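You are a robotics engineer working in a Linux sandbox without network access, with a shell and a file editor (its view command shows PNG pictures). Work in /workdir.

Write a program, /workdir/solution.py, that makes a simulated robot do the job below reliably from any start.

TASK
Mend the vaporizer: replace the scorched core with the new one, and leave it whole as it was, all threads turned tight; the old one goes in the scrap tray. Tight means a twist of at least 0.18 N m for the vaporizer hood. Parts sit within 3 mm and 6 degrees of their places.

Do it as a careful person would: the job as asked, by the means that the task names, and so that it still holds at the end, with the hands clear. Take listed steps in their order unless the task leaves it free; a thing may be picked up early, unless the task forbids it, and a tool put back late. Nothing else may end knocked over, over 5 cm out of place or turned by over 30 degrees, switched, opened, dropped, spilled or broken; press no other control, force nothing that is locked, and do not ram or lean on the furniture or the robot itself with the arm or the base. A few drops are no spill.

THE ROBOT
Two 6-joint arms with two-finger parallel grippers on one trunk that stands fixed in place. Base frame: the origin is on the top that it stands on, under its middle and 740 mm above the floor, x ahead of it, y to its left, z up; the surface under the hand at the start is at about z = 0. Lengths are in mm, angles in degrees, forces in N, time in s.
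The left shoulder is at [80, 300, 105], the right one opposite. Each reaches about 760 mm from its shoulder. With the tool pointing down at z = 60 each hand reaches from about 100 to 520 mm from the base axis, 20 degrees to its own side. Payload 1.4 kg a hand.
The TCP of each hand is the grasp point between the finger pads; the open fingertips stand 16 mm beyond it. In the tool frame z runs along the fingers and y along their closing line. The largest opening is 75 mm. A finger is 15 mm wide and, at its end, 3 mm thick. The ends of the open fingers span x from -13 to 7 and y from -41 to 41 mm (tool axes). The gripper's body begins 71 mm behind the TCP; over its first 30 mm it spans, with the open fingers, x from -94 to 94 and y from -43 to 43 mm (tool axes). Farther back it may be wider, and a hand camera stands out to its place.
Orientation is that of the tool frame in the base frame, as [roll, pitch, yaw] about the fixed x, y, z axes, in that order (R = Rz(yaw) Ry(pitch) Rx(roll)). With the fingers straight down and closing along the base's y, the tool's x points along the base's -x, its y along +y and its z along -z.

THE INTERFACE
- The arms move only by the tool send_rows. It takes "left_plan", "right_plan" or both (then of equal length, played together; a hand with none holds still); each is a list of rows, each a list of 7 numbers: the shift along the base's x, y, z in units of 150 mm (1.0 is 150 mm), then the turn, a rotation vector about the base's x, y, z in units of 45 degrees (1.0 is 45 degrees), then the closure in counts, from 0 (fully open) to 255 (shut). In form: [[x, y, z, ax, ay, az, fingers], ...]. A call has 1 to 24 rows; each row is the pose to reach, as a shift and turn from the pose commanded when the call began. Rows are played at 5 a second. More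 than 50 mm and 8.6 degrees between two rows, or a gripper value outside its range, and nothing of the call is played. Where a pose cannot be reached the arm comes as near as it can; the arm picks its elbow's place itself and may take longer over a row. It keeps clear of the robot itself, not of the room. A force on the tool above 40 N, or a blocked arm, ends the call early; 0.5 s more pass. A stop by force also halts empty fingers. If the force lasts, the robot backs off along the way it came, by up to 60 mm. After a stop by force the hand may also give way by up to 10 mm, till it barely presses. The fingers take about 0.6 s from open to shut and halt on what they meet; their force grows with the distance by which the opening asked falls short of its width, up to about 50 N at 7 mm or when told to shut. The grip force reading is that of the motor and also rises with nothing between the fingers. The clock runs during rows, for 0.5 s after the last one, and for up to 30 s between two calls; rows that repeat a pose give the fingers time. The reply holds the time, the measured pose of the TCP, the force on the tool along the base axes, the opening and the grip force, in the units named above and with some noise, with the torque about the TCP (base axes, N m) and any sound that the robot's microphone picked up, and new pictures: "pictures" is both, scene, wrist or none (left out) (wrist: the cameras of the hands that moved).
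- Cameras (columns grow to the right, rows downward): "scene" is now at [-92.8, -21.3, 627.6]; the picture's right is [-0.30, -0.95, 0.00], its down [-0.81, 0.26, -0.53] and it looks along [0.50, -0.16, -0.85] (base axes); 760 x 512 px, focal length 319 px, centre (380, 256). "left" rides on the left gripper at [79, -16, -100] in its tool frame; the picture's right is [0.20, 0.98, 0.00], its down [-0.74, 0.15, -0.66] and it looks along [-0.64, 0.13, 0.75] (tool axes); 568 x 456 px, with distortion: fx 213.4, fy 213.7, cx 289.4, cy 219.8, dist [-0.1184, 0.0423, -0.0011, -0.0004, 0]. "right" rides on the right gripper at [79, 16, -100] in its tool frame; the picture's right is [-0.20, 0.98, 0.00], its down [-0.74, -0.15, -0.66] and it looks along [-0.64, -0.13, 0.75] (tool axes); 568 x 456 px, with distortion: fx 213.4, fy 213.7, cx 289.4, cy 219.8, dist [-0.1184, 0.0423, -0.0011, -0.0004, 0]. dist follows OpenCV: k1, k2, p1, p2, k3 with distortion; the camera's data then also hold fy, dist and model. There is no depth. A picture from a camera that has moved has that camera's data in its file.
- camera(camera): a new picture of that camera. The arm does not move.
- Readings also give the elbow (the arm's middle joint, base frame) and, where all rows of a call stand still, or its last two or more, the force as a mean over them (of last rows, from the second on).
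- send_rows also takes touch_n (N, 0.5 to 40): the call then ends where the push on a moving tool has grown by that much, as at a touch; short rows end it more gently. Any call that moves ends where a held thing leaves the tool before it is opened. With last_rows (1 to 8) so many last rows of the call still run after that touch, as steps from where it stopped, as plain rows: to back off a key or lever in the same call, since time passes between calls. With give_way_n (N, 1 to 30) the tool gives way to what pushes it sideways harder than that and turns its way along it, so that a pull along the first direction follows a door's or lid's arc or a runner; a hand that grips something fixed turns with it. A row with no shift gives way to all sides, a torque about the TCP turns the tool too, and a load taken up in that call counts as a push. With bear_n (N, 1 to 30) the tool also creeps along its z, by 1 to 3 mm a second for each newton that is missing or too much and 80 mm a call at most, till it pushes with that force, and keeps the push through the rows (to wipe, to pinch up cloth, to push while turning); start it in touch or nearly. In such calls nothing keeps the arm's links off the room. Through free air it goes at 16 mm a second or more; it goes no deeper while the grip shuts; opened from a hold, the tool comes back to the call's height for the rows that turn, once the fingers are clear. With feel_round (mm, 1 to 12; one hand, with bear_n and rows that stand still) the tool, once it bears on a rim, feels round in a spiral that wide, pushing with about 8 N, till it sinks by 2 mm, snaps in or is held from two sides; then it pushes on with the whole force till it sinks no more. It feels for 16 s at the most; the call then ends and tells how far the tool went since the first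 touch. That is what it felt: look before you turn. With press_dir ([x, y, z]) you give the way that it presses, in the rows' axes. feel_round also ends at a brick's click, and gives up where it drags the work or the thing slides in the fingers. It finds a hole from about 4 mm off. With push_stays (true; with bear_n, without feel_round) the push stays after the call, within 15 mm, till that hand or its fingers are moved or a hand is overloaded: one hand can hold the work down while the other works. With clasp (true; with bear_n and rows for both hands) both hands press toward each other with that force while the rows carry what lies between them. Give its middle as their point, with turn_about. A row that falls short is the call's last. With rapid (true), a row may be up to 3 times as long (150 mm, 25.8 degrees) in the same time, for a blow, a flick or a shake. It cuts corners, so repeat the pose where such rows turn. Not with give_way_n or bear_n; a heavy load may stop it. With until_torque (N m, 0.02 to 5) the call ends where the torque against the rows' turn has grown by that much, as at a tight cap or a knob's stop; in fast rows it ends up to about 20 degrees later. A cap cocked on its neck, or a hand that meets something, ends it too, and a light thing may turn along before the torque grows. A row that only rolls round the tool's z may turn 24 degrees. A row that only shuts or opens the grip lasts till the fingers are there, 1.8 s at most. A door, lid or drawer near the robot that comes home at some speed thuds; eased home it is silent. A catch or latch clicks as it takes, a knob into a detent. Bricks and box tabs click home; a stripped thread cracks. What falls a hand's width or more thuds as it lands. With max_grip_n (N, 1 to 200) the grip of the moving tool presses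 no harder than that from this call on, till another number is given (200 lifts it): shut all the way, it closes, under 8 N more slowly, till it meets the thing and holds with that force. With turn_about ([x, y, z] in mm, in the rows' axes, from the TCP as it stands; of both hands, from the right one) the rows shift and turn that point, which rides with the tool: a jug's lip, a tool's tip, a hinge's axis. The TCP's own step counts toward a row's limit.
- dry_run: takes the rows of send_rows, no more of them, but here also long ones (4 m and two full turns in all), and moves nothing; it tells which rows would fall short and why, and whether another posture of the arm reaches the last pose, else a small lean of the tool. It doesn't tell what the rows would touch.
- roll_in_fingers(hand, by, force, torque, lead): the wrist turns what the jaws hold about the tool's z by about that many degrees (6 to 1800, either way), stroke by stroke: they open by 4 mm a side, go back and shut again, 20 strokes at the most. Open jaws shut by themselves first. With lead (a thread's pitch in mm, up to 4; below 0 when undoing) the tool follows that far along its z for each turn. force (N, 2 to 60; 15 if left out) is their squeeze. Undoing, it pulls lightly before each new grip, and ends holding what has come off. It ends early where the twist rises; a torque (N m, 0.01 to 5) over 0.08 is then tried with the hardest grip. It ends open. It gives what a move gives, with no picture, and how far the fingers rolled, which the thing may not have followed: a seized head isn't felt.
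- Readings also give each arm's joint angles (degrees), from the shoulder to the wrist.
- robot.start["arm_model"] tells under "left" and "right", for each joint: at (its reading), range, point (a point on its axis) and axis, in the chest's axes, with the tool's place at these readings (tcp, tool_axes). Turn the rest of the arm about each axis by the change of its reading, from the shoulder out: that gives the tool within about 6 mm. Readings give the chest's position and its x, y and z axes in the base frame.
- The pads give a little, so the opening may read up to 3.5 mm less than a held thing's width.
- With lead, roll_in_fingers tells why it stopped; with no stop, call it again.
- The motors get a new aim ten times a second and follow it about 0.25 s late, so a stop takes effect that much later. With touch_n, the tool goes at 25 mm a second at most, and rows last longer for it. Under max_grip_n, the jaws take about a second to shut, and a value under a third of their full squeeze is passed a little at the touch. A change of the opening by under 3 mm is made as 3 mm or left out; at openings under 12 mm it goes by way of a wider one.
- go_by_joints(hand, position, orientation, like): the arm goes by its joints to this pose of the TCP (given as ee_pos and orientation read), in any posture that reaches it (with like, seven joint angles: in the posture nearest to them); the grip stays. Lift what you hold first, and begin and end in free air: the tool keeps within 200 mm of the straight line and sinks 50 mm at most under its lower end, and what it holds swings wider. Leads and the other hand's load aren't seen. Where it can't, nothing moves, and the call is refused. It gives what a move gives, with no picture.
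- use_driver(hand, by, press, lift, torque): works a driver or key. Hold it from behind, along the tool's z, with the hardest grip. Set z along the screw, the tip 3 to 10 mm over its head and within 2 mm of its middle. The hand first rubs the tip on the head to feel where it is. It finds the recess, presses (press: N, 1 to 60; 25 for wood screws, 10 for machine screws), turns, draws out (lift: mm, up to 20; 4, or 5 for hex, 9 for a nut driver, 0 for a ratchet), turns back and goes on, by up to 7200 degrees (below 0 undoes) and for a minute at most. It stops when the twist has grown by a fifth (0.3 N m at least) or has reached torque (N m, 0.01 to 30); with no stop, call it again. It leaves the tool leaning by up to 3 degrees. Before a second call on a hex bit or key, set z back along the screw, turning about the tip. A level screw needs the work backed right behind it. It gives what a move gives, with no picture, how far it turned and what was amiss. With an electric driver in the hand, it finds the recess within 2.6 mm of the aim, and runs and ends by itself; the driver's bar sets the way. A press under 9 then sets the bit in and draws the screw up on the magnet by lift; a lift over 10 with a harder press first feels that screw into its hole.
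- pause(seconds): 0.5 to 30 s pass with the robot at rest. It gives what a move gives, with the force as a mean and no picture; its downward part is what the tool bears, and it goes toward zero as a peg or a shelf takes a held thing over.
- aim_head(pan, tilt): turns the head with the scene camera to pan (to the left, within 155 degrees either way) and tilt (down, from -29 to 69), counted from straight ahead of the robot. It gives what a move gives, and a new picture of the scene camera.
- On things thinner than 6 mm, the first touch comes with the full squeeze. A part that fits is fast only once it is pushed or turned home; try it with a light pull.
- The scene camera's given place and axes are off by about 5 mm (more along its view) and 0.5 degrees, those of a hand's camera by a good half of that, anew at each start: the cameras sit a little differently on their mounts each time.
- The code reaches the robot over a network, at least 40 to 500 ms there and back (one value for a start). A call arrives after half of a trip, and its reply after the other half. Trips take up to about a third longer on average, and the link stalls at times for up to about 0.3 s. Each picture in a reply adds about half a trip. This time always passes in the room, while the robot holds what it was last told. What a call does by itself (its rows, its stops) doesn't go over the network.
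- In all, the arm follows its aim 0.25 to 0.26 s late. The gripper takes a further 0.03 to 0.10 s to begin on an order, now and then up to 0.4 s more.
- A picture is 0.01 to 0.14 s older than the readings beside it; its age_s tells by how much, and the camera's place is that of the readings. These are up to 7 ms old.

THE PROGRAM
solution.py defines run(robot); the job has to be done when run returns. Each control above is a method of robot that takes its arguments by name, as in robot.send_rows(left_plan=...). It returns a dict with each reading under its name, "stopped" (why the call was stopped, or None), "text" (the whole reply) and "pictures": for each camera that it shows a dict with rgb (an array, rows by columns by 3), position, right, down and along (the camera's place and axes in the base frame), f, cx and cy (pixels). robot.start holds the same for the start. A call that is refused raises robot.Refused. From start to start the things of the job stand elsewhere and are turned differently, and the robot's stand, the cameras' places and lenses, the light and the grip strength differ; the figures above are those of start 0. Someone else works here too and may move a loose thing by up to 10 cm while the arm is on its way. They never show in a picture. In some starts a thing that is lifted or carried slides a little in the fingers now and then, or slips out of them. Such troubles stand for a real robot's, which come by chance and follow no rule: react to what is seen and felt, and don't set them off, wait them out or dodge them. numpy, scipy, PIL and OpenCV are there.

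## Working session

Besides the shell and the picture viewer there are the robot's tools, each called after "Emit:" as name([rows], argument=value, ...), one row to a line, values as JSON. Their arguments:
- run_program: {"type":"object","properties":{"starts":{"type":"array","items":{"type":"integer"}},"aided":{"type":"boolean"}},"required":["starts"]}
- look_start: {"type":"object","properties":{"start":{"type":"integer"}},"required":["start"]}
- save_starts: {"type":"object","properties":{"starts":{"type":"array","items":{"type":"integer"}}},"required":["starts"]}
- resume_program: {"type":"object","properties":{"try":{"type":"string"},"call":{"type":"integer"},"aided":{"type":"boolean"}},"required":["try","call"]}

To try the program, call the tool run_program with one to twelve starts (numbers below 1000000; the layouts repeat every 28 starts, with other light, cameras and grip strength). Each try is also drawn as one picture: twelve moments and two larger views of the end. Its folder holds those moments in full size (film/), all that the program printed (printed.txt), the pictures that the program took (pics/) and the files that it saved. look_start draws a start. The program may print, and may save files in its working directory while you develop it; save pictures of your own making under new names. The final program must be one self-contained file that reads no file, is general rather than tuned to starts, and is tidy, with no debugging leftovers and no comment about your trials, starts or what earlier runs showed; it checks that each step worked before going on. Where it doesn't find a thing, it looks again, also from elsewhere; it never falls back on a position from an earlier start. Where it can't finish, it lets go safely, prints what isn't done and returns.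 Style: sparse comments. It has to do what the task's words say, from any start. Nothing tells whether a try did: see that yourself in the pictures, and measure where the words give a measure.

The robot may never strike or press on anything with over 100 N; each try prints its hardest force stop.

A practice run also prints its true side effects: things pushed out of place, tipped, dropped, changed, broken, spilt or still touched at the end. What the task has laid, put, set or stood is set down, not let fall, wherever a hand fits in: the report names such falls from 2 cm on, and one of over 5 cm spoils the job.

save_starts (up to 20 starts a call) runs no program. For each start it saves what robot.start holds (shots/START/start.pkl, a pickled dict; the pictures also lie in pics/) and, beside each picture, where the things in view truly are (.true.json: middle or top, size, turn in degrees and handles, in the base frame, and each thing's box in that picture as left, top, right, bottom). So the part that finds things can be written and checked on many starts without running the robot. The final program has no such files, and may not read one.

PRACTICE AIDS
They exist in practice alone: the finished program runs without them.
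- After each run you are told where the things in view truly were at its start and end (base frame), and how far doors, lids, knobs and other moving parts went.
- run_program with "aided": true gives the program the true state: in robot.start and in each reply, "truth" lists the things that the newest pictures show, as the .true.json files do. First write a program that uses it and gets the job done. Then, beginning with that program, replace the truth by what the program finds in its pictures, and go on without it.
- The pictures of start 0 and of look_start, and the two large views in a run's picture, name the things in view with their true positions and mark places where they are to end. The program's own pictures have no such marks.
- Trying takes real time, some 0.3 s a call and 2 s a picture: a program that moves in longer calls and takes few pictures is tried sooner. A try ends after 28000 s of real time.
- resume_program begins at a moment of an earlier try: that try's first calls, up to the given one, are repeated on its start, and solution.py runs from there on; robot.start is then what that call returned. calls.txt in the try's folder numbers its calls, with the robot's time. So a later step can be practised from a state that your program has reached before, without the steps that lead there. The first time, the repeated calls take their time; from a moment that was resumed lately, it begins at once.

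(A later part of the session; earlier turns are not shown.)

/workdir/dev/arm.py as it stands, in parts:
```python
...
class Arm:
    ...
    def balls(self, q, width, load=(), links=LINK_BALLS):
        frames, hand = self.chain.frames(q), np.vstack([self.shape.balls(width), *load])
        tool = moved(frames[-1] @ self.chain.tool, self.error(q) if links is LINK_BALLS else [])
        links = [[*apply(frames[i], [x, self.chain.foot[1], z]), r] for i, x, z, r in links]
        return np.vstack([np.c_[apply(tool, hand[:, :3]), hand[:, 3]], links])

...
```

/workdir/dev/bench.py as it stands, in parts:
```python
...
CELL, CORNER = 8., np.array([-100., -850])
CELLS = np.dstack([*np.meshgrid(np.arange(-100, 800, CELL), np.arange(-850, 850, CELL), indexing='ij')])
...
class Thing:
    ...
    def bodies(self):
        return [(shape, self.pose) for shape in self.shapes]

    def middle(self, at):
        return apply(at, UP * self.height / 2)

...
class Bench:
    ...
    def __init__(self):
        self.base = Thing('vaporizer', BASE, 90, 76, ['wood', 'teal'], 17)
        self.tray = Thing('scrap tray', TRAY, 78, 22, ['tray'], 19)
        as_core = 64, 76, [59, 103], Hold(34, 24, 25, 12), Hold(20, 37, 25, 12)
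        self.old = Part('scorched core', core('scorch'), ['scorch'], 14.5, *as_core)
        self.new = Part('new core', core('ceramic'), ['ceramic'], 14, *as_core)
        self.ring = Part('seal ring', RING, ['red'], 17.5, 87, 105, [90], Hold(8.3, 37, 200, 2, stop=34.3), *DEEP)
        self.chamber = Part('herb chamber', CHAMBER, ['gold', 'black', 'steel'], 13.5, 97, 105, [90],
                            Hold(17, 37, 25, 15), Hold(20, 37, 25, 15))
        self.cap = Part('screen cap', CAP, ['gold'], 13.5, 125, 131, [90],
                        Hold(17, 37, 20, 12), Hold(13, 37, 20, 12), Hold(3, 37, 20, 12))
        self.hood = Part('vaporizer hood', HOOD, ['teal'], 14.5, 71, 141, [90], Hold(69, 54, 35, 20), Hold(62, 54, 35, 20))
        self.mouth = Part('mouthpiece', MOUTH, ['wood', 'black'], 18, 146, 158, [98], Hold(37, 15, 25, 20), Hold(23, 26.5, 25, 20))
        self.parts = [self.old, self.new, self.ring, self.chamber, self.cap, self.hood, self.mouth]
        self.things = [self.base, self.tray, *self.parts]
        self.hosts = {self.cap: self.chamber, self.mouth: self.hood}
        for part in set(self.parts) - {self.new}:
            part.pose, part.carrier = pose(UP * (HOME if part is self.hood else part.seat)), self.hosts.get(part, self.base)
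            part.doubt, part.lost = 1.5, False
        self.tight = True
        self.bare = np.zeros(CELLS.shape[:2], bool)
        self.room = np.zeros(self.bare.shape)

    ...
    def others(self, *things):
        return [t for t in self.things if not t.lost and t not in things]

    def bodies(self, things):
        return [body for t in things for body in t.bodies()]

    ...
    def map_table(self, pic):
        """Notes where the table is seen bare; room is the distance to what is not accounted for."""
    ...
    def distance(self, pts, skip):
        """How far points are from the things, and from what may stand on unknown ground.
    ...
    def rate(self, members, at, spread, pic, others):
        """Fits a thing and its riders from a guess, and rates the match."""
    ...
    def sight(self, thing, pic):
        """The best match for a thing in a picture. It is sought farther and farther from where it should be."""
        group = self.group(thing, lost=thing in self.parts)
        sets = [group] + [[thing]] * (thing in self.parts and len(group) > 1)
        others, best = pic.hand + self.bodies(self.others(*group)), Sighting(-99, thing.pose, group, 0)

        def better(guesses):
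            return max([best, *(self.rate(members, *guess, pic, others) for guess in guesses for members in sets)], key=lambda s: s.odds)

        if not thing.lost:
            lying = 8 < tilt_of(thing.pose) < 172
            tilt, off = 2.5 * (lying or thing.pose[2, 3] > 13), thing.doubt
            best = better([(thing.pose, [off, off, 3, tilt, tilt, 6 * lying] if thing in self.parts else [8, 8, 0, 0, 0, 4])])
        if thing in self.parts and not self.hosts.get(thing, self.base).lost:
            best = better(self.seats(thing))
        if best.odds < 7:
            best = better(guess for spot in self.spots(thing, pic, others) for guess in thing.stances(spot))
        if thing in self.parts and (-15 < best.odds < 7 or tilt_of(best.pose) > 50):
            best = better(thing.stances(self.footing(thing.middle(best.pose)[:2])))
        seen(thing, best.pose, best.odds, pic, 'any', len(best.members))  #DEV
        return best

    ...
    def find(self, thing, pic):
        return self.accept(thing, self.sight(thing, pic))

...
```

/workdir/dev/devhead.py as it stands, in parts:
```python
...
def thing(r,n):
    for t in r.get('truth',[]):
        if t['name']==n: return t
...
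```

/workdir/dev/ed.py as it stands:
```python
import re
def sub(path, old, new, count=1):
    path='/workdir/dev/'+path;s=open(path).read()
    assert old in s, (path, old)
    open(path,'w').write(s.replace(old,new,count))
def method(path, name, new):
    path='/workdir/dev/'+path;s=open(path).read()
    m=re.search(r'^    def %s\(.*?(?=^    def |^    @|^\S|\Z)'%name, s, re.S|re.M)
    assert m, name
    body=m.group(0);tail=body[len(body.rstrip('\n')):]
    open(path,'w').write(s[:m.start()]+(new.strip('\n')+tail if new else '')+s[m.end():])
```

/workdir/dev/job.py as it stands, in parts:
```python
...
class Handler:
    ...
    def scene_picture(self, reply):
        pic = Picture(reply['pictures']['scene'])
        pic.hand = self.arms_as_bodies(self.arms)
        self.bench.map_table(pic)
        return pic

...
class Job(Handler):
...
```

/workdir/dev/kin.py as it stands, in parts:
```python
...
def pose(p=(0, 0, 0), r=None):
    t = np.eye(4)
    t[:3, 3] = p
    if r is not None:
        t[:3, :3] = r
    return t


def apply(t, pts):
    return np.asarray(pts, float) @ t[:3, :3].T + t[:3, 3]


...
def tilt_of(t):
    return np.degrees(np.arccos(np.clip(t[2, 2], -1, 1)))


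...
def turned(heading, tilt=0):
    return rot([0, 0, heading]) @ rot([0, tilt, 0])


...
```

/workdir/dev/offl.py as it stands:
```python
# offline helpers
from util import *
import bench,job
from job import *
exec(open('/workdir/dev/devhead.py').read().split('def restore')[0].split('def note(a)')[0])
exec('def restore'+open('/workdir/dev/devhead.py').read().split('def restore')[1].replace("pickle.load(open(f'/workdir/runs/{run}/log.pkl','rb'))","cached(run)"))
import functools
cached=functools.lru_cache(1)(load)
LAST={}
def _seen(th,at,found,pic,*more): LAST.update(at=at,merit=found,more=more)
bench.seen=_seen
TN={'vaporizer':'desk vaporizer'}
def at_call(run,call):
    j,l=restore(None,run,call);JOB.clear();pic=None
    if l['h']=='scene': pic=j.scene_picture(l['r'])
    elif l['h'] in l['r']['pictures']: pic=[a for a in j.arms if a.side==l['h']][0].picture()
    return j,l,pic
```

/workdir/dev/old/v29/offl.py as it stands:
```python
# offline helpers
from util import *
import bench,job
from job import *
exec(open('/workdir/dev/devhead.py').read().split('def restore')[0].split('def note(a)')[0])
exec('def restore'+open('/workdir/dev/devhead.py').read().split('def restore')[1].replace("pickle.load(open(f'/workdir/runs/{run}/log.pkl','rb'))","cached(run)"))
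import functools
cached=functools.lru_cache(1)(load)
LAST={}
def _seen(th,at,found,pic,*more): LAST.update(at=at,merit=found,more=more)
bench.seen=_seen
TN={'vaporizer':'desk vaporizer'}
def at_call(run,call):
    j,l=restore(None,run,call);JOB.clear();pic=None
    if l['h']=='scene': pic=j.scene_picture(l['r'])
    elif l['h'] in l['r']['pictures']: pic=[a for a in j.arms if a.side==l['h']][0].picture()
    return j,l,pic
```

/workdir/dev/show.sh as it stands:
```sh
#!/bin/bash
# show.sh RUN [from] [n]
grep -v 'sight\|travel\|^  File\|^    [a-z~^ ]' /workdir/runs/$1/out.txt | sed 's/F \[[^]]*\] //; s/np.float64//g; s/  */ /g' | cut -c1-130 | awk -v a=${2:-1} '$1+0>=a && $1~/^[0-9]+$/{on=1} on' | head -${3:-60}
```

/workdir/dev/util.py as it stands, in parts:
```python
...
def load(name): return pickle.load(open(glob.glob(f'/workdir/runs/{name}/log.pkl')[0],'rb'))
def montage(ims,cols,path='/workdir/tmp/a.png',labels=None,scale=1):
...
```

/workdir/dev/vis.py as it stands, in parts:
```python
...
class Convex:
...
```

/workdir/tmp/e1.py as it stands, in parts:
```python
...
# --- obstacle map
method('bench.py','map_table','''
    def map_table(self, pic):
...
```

```bash
cd /workdir/dev; ../py - <<'E'
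from ed import *
sub('bench.py','''        if thing in self.parts and (-15 < best.odds < 7 or tilt_of(best.pose) > 50):''','''        sure = best.odds > 7 and tilt_of(best.pose) < 50 and thing.doubt <= 3 and not thing.lost
        if thing in self.parts and best.odds > -15 and not sure:''')
E
./show.sh 026_start110 20 6 | grep -v resid; cat > ../tmp/e7.py <<'E'
from ev import *
class R: pass
for s in range(int(sys.argv[1]),40,2):
    r=R();r.start=pickle.load(open(f'/workdir/shots/{s}/start.pkl','rb'));j=Job(r);b=j.bench;pic=j.scene_picture(r.start)
    T={t['name']:t for t in json.load(open(glob.glob(f'/workdir/shots/{s}/pics/*scene*.true.json')[0]))['things']};o=[]
    for th,n in((b.base,'desk vaporizer'),(b.tray,'scrap tray'),(b.new,'new core')):
        S=[];rate=b.rate
        def r2(*a):
            x=rate(*a);S.append((x.odds,norm(th.middle(x.pose)-T[n]['centre']) if n in T else 999));return x
        b.rate=r2;b.find(th,pic);b.rate=rate
        o+=[max([x for x,d in S if d<25],default=-99),max([x for x,d in S if d>40],default=-99)]
    print(s,np.maximum(o,-99).round().astype(int),end=' ')
E
(../py ../tmp/e7.py 0 >../tmp/o1 & ../py ../tmp/e7.py 1 >../tmp/o2; wait); cat ../tmp/o1 ../tmp/o2 | sed 's/  */ /g'; echo
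cat > ../tmp/v1.py <<'E'
from offl import *
for a in sys.argv[1:]:
    run,call,name=a.split(':');j,l,pic=at_call(run,int(call));b=j.bench;th=getattr(b,name);S=[];rate=b.rate
    def r2(*a):
        s=rate(*a);S.append((s,getattr(pic,'signs',0)));return s
    b.rate=r2;b.sight(th,pic)
    for s,g in sorted(S,key=lambda x:-x[0].odds)[:3]: print(a,round(s.odds,1),th.middle(s.pose).round(),tilt_of(s.pose).round(),len(s.members),np.array(g))
E
../py ../tmp/v1.py 029_start126:92:old 029_start126:92:tray 029_start133:92:tray 027_start113:118:chamber| grep -v MOVED
```

```text
20 hood>aside [137.7 -89.8 253.3] lag [ 0.9 0.9 -6.8 0.3] Mz 0.04 w 73.9 0.1 stops so far: 1, the hardest at 41 N
 fit vaporizer 0.0 any 5 [ 226.5 -140.4 38. ] tilt 0.0 moved [ 1. -4.2 0. ] ERR [3.5 9.6 0. ] ttilt 0
21 scene
 fit vaporizer 2.18 any 5 [ 223. -150.3 38. ] tilt 0.0 moved [ -2.4 -14.1 0. ] ERR [ 0. -0.3 0. ] ttilt 0
 fit vaporizer hood 1.0 any 2 [ 218.3 -145.7 109.5] tilt 0.0 moved [2. 1.2 3.3] ERR [-4.7 4.3 -0.5] ttilt 0
22 hood>aside [ 213.6 -147.2 222.9] lag [-1.6 2. -3.9 0.8] Mz -0.03 w 73.9 0.1 stops so far: 1, the hardest at 41 N
0 [ 12 -99 -4 -99 5 -5] 2 [ 8 -99 -1 -99 5 -4] 4 [ 12 -99 -99 -99 6 -3] 6 [ 11 -99 -99 -99 -99 -4] 8 [ 12 -99 3 -99 6 1] 10 [ 11 -99 2 -99 6 -5] 12 [ 14 -99 5 -99 -99 -2] 14 [ 11 -99 -99 -99 5 -6] 16 [ 11 -99 5 -99 5 -4] 18 [10 -2 5 -6 6 -4] 20 [ 12 -99 -1 -99 3 -8] 22 [ 9 -10 2 -99 7 -5] 24 [ 10 -99 -99 -99 -99 -5] 26 [ 13 -99 -99 -99 6 -4] 28 [ 12 -99 -99 -99 5 -6] 30 [ 10 -99 3 -99 6 -7] 32 [ 11 -99 -99 -99 6 -9] 34 [ 11 -99 -99 -99 -99 -6] 36 [ 12 -99 1 -99 6 -6] 38 [ 12 -99 6 -99 4 -4] 1 [ 12 -99 0 -5 6 -9] 3 [ 13 -99 1 -99 3 -9] 5 [ 12 -99 2 -99 5 -4] 7 [ 12 -99 1 -99 -3 -5] 9 [ 12 -99 -99 -99 5 -4] 11 [ 12 -99 -99 -99 4 -9] 13 [ 10 -99 -3 -99 4 -3] 15 [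 9 -99 0 -4 6 -3] 17 [ 11 -99 1 -99 -99 -3] 19 [ 12 -99 2 -99 4 -4] 21 [ 11 -99 5 -99 6 -3] 23 [ 10 -99 0 -99 5 -6] 25 [ 11 -99 -5 -99 5 -4] 27 [ 8 -99 2 -99 6 -5] 29 [ 13 -99 2 -6 6 -7] 31 [ 12 -99 2 -99 4 -6] 33 [ 10 -99 2 -99 5 -4] 35 [ 11 -99 2 -99 -99 -4] 37 [ 12 -99 -99 -99 5 -5] 39 [ 12 -99 -99 -99 5 -13] 
029_start126:92:old 10.5 [ 326. -442.   25.] 0.0 1 [0.72 0.45 0.56 0.89 0.98 0.7 ]
029_start126:92:old -inf [ 249. -143.   84.] 0.0 1 [0.72 0.45 0.56 0.89 0.98 0.7 ]
029_start126:92:old -inf [ 249. -143.   94.] 0.0 1 [0.72 0.45 0.56 0.89 0.98 0.7 ]
029_start126:92:tray 14.6 [ 328. -439.   11.] 0.0 1 [0.69 0.25 0.55 0.75 0.99 0.91]
029_start133:92:tray 5.5 [ 342. -129.   11.] 0.0 1 [0.54 0.25 0.57 0.74 0.99 0.76]
029_start133:92:tray 5.5 [ 342. -129.   11.] 0.0 1 [0.54 0.25 0.57 0.74 0.99 0.76]
029_start133:92:tray 5.4 [ 342. -129.   11.] 0.0 1 [0.54 0.25 0.57 0.74 0.99 0.76]
027_start113:118:chamber 13.3 [ 275. -313.   16.] 0.0 2 [0.73 0.67 1.   0.47 0.89 0.86]
027_start113:118:chamber -inf [ 273. -313.   11.] 0.0 1 [0.73 0.67 1.   0.47 0.89 0.86]
027_start113:118:chamber -inf [ 303. -139.  114.] 0.0 2 [0.73 0.67 1.   0.47 0.89 0.86]
```

```bash
cd /workdir/dev; cat > ../tmp/t1.py <<'E'
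from offl import *
D=[]
for a in ('029_start126:92','029_start126:101','029_start126:99','029_start126:93','029_start133:92'):
    run,call=a.split(':');j,l,pic=at_call(run,int(call));j.bench.find(j.bench.tray,pic);D.append((j.bench,pic))
def tray(r,taper): return Convex([[(65-r)*np.sign(np.cos(a))+q*np.cos(a),(50-r)*np.sign(np.sin(a))+q*np.sin(a),z] for a in np.radians(np.arange(9,360,18)) for q,z in((r-taper,0),(r,22))],'tray')
for r in (8,12,16):
  for taper in (0,2.5,5):
    o=[]
    for b,pic in D:
        b.tray.shapes=[tray(r,taper)];b.rate([b.tray],b.tray.pose,[5,5,2,1,1,3],pic,pic.hand+b.bodies(b.others(b.tray)));o.append(b.raw)
    print(r,taper,np.array(o).round(1))
E
../py ../tmp/t1.py
cat > ../tmp/m.py <<'E'
from offl import *
import re
ims=[]
for run in sys.argv[1:]:
    s=int(run.split('start')[1])%28
    lf=[t for t in json.load(open(glob.glob(f'/workdir/shots/{s}/pics/*scene*.true.json')[0]))['things'] if t['name']=='leaflet'][0]
    st,L=cached(run);bare=np.zeros(CELLS.shape[:2],bool);M=[]
    F=pose([*lf['centre'][:2],0],turned(lf['yaw']))
    board=apply(F,[[x,-96+.5*z,z] for x in np.linspace(-210,210,43) for z in np.linspace(0,265,28)])
    for call in range(1,min(len(L),212)+1):
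        if not L[call-1]['r']['pictures']: continue
        j,l,pic=at_call(run,call);b=j.bench;b.bare=bare
        if call==1: j.scene_picture(st)
        if pic is not None: b.map_table(pic)
        B=j.arm.balls(j.arm.q,j.arm.width);h=(b.distance(B[:,:3],[])[1]-B[:,3]).min();M.append((call,round(h),round((cdist(B[:,:3],board).min(1)-B[:,3]).min())))
    print(run,'model',sorted(M,key=lambda m:m[1])[:3],'true',sorted(M,key=lambda m:m[2])[:3]);k=2
    im=np.dstack([b.bare*120+(b.room>0)*80]*3).astype(np.uint8);im=cv2.resize(im,None,fx=k,fy=k,interpolation=0)
    P=lambda p:tuple(int(v) for v in ((np.array(p[:2])-CORNER)/CELL*k+k/2)[::-1])
    cv2.polylines(im,[np.array([P(apply(F,[sx*210,sy*96,0])) for sx,sy in((1,1),(1,-1),(-1,-1),(-1,1))])],True,(255,0,0));ims.append(im[::-1,::-1])
montage(ims,3)
E
../py ../tmp/m.py 029_start{133,128,126,134,131} 027_start122 | grep -v MOVED
```

```text
8 0 [10.5  8.9  4.7  3.8  3.7]
8 2.5 [10.2  7.9  6.3  3.9  3.8]
8 5 [9.  7.4 5.5 4.  4.7]
12 0 [11.5  9.   5.6  3.2  4.8]
12 2.5 [11.3  9.1  6.7  3.3  3.2]
12 5 [9.9 8.4 6.6 3.7 5.5]
16 0 [10.5  9.3  5.   2.4  3. ]
16 2.5 [10.9  9.   6.3  2.7  4.4]
16 5 [9.7 8.1 6.5 3.5 4.1]
029_start133 model [(60, -41, 102), (61, -41, 102), (54, -23, 192)] true [(211, 10, -9), (210, 17, -7), (84, 18, 66)]
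029_start128 model [(50, -30, 186), (126, -29, 185), (49, -26, 171)] true [(87, 46, 136), (91, 48, 143), (86, 25, 152)]
029_start126 model [(43, 53, 231), (7, 54, 228), (11, 54, 229)] true [(60, 106, 123), (66, 124, 132), (80, 107, 149)]
029_start134 model [(1, -82, 97), (2, 31, 257), (74, 45, 123)] true [(91, 95, 84), (88, 94, 91), (1, -82, 97)]
029_start131 model [(106, 7, 131), (116, 7, 31), (110, 8, 133)] true [(116, 7, 31), (92, 59, 54), (88, 65, 60)]
027_start122 model [(58, 31, 127), (64, 35, 127), (88, 47, 301)] true [(58, 31, 127), (64, 35, 127), (78, 82, 248)]
```

View /workdir/tmp/a.png

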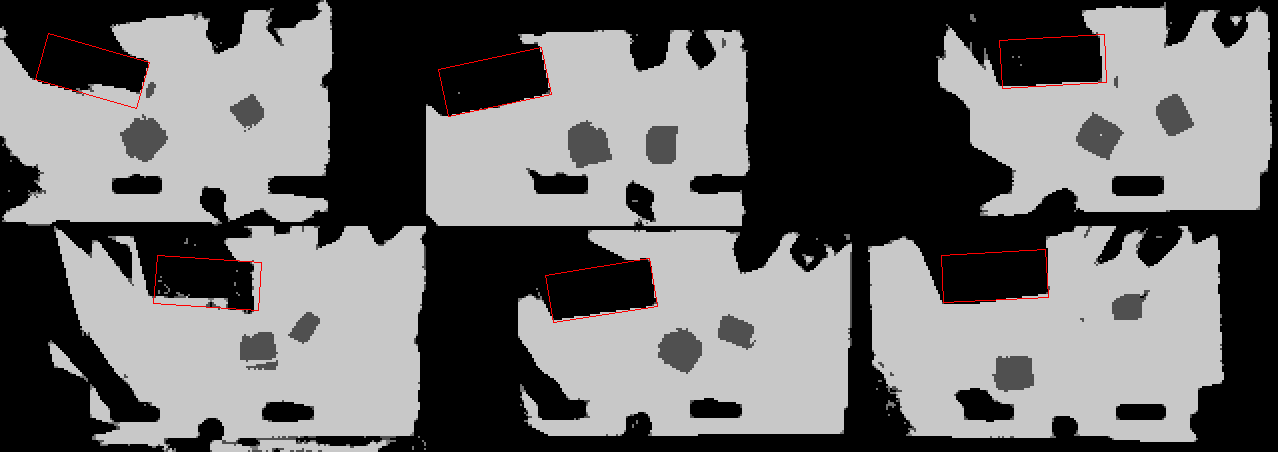

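```bash
cd /workdir; ls dev; wc -l dev/*.py; cat dev/mk.sh
```

```text
arm.py
bench.py
bundle.py
crop.py
devhead.py
devtail.py
ed.py
ev.py
evalfeat.py
evalset.py
fake.py
job.py
kin.py
mk.sh
offl.py
old
refit.py
shapes.py
show.sh
stub.py
util.py
vis.py
x1.py
x10.py
x11.py
x12.py
x13.py
x2.py
x3.py
x4.py
x5.py
x6.py
x7.py
x8.py
x9.py
xarm.py
xlib.py
   206 dev/arm.py
   285 dev/bench.py
    44 dev/bundle.py
    10 dev/crop.py
    42 dev/devhead.py
     9 dev/devtail.py
    11 dev/ed.py
    24 dev/ev.py
     8 dev/evalfeat.py
    38 dev/evalset.py
    16 dev/fake.py
   692 dev/job.py
   123 dev/kin.py
    17 dev/offl.py
    22 dev/refit.py
    55 dev/shapes.py
    18 dev/stub.py
    36 dev/util.py
   354 dev/vis.py
    26 dev/x1.py
    26 dev/x10.py
     3 dev/x11.py
    39 dev/x12.py
    12 dev/x13.py
    10 dev/x2.py
    45 dev/x3.py
    41 dev/x4.py
    35 dev/x5.py
    24 dev/x6.py
     6 dev/x7.py
    27 dev/x8.py
    20 dev/x9.py
    45 dev/xarm.py
     6 dev/xlib.py
  2375 total
#!/bin/bash
# dev build: mk.sh main1.py [main2.py ...]
cd /workdir/dev; cat devhead.py kin.py vis.py shapes.py arm.py bench.py job.py "$@" devtail.py | grep -v 'import \*  #DEV' > ../solution.py; python3 -m py_compile ../solution.py
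```

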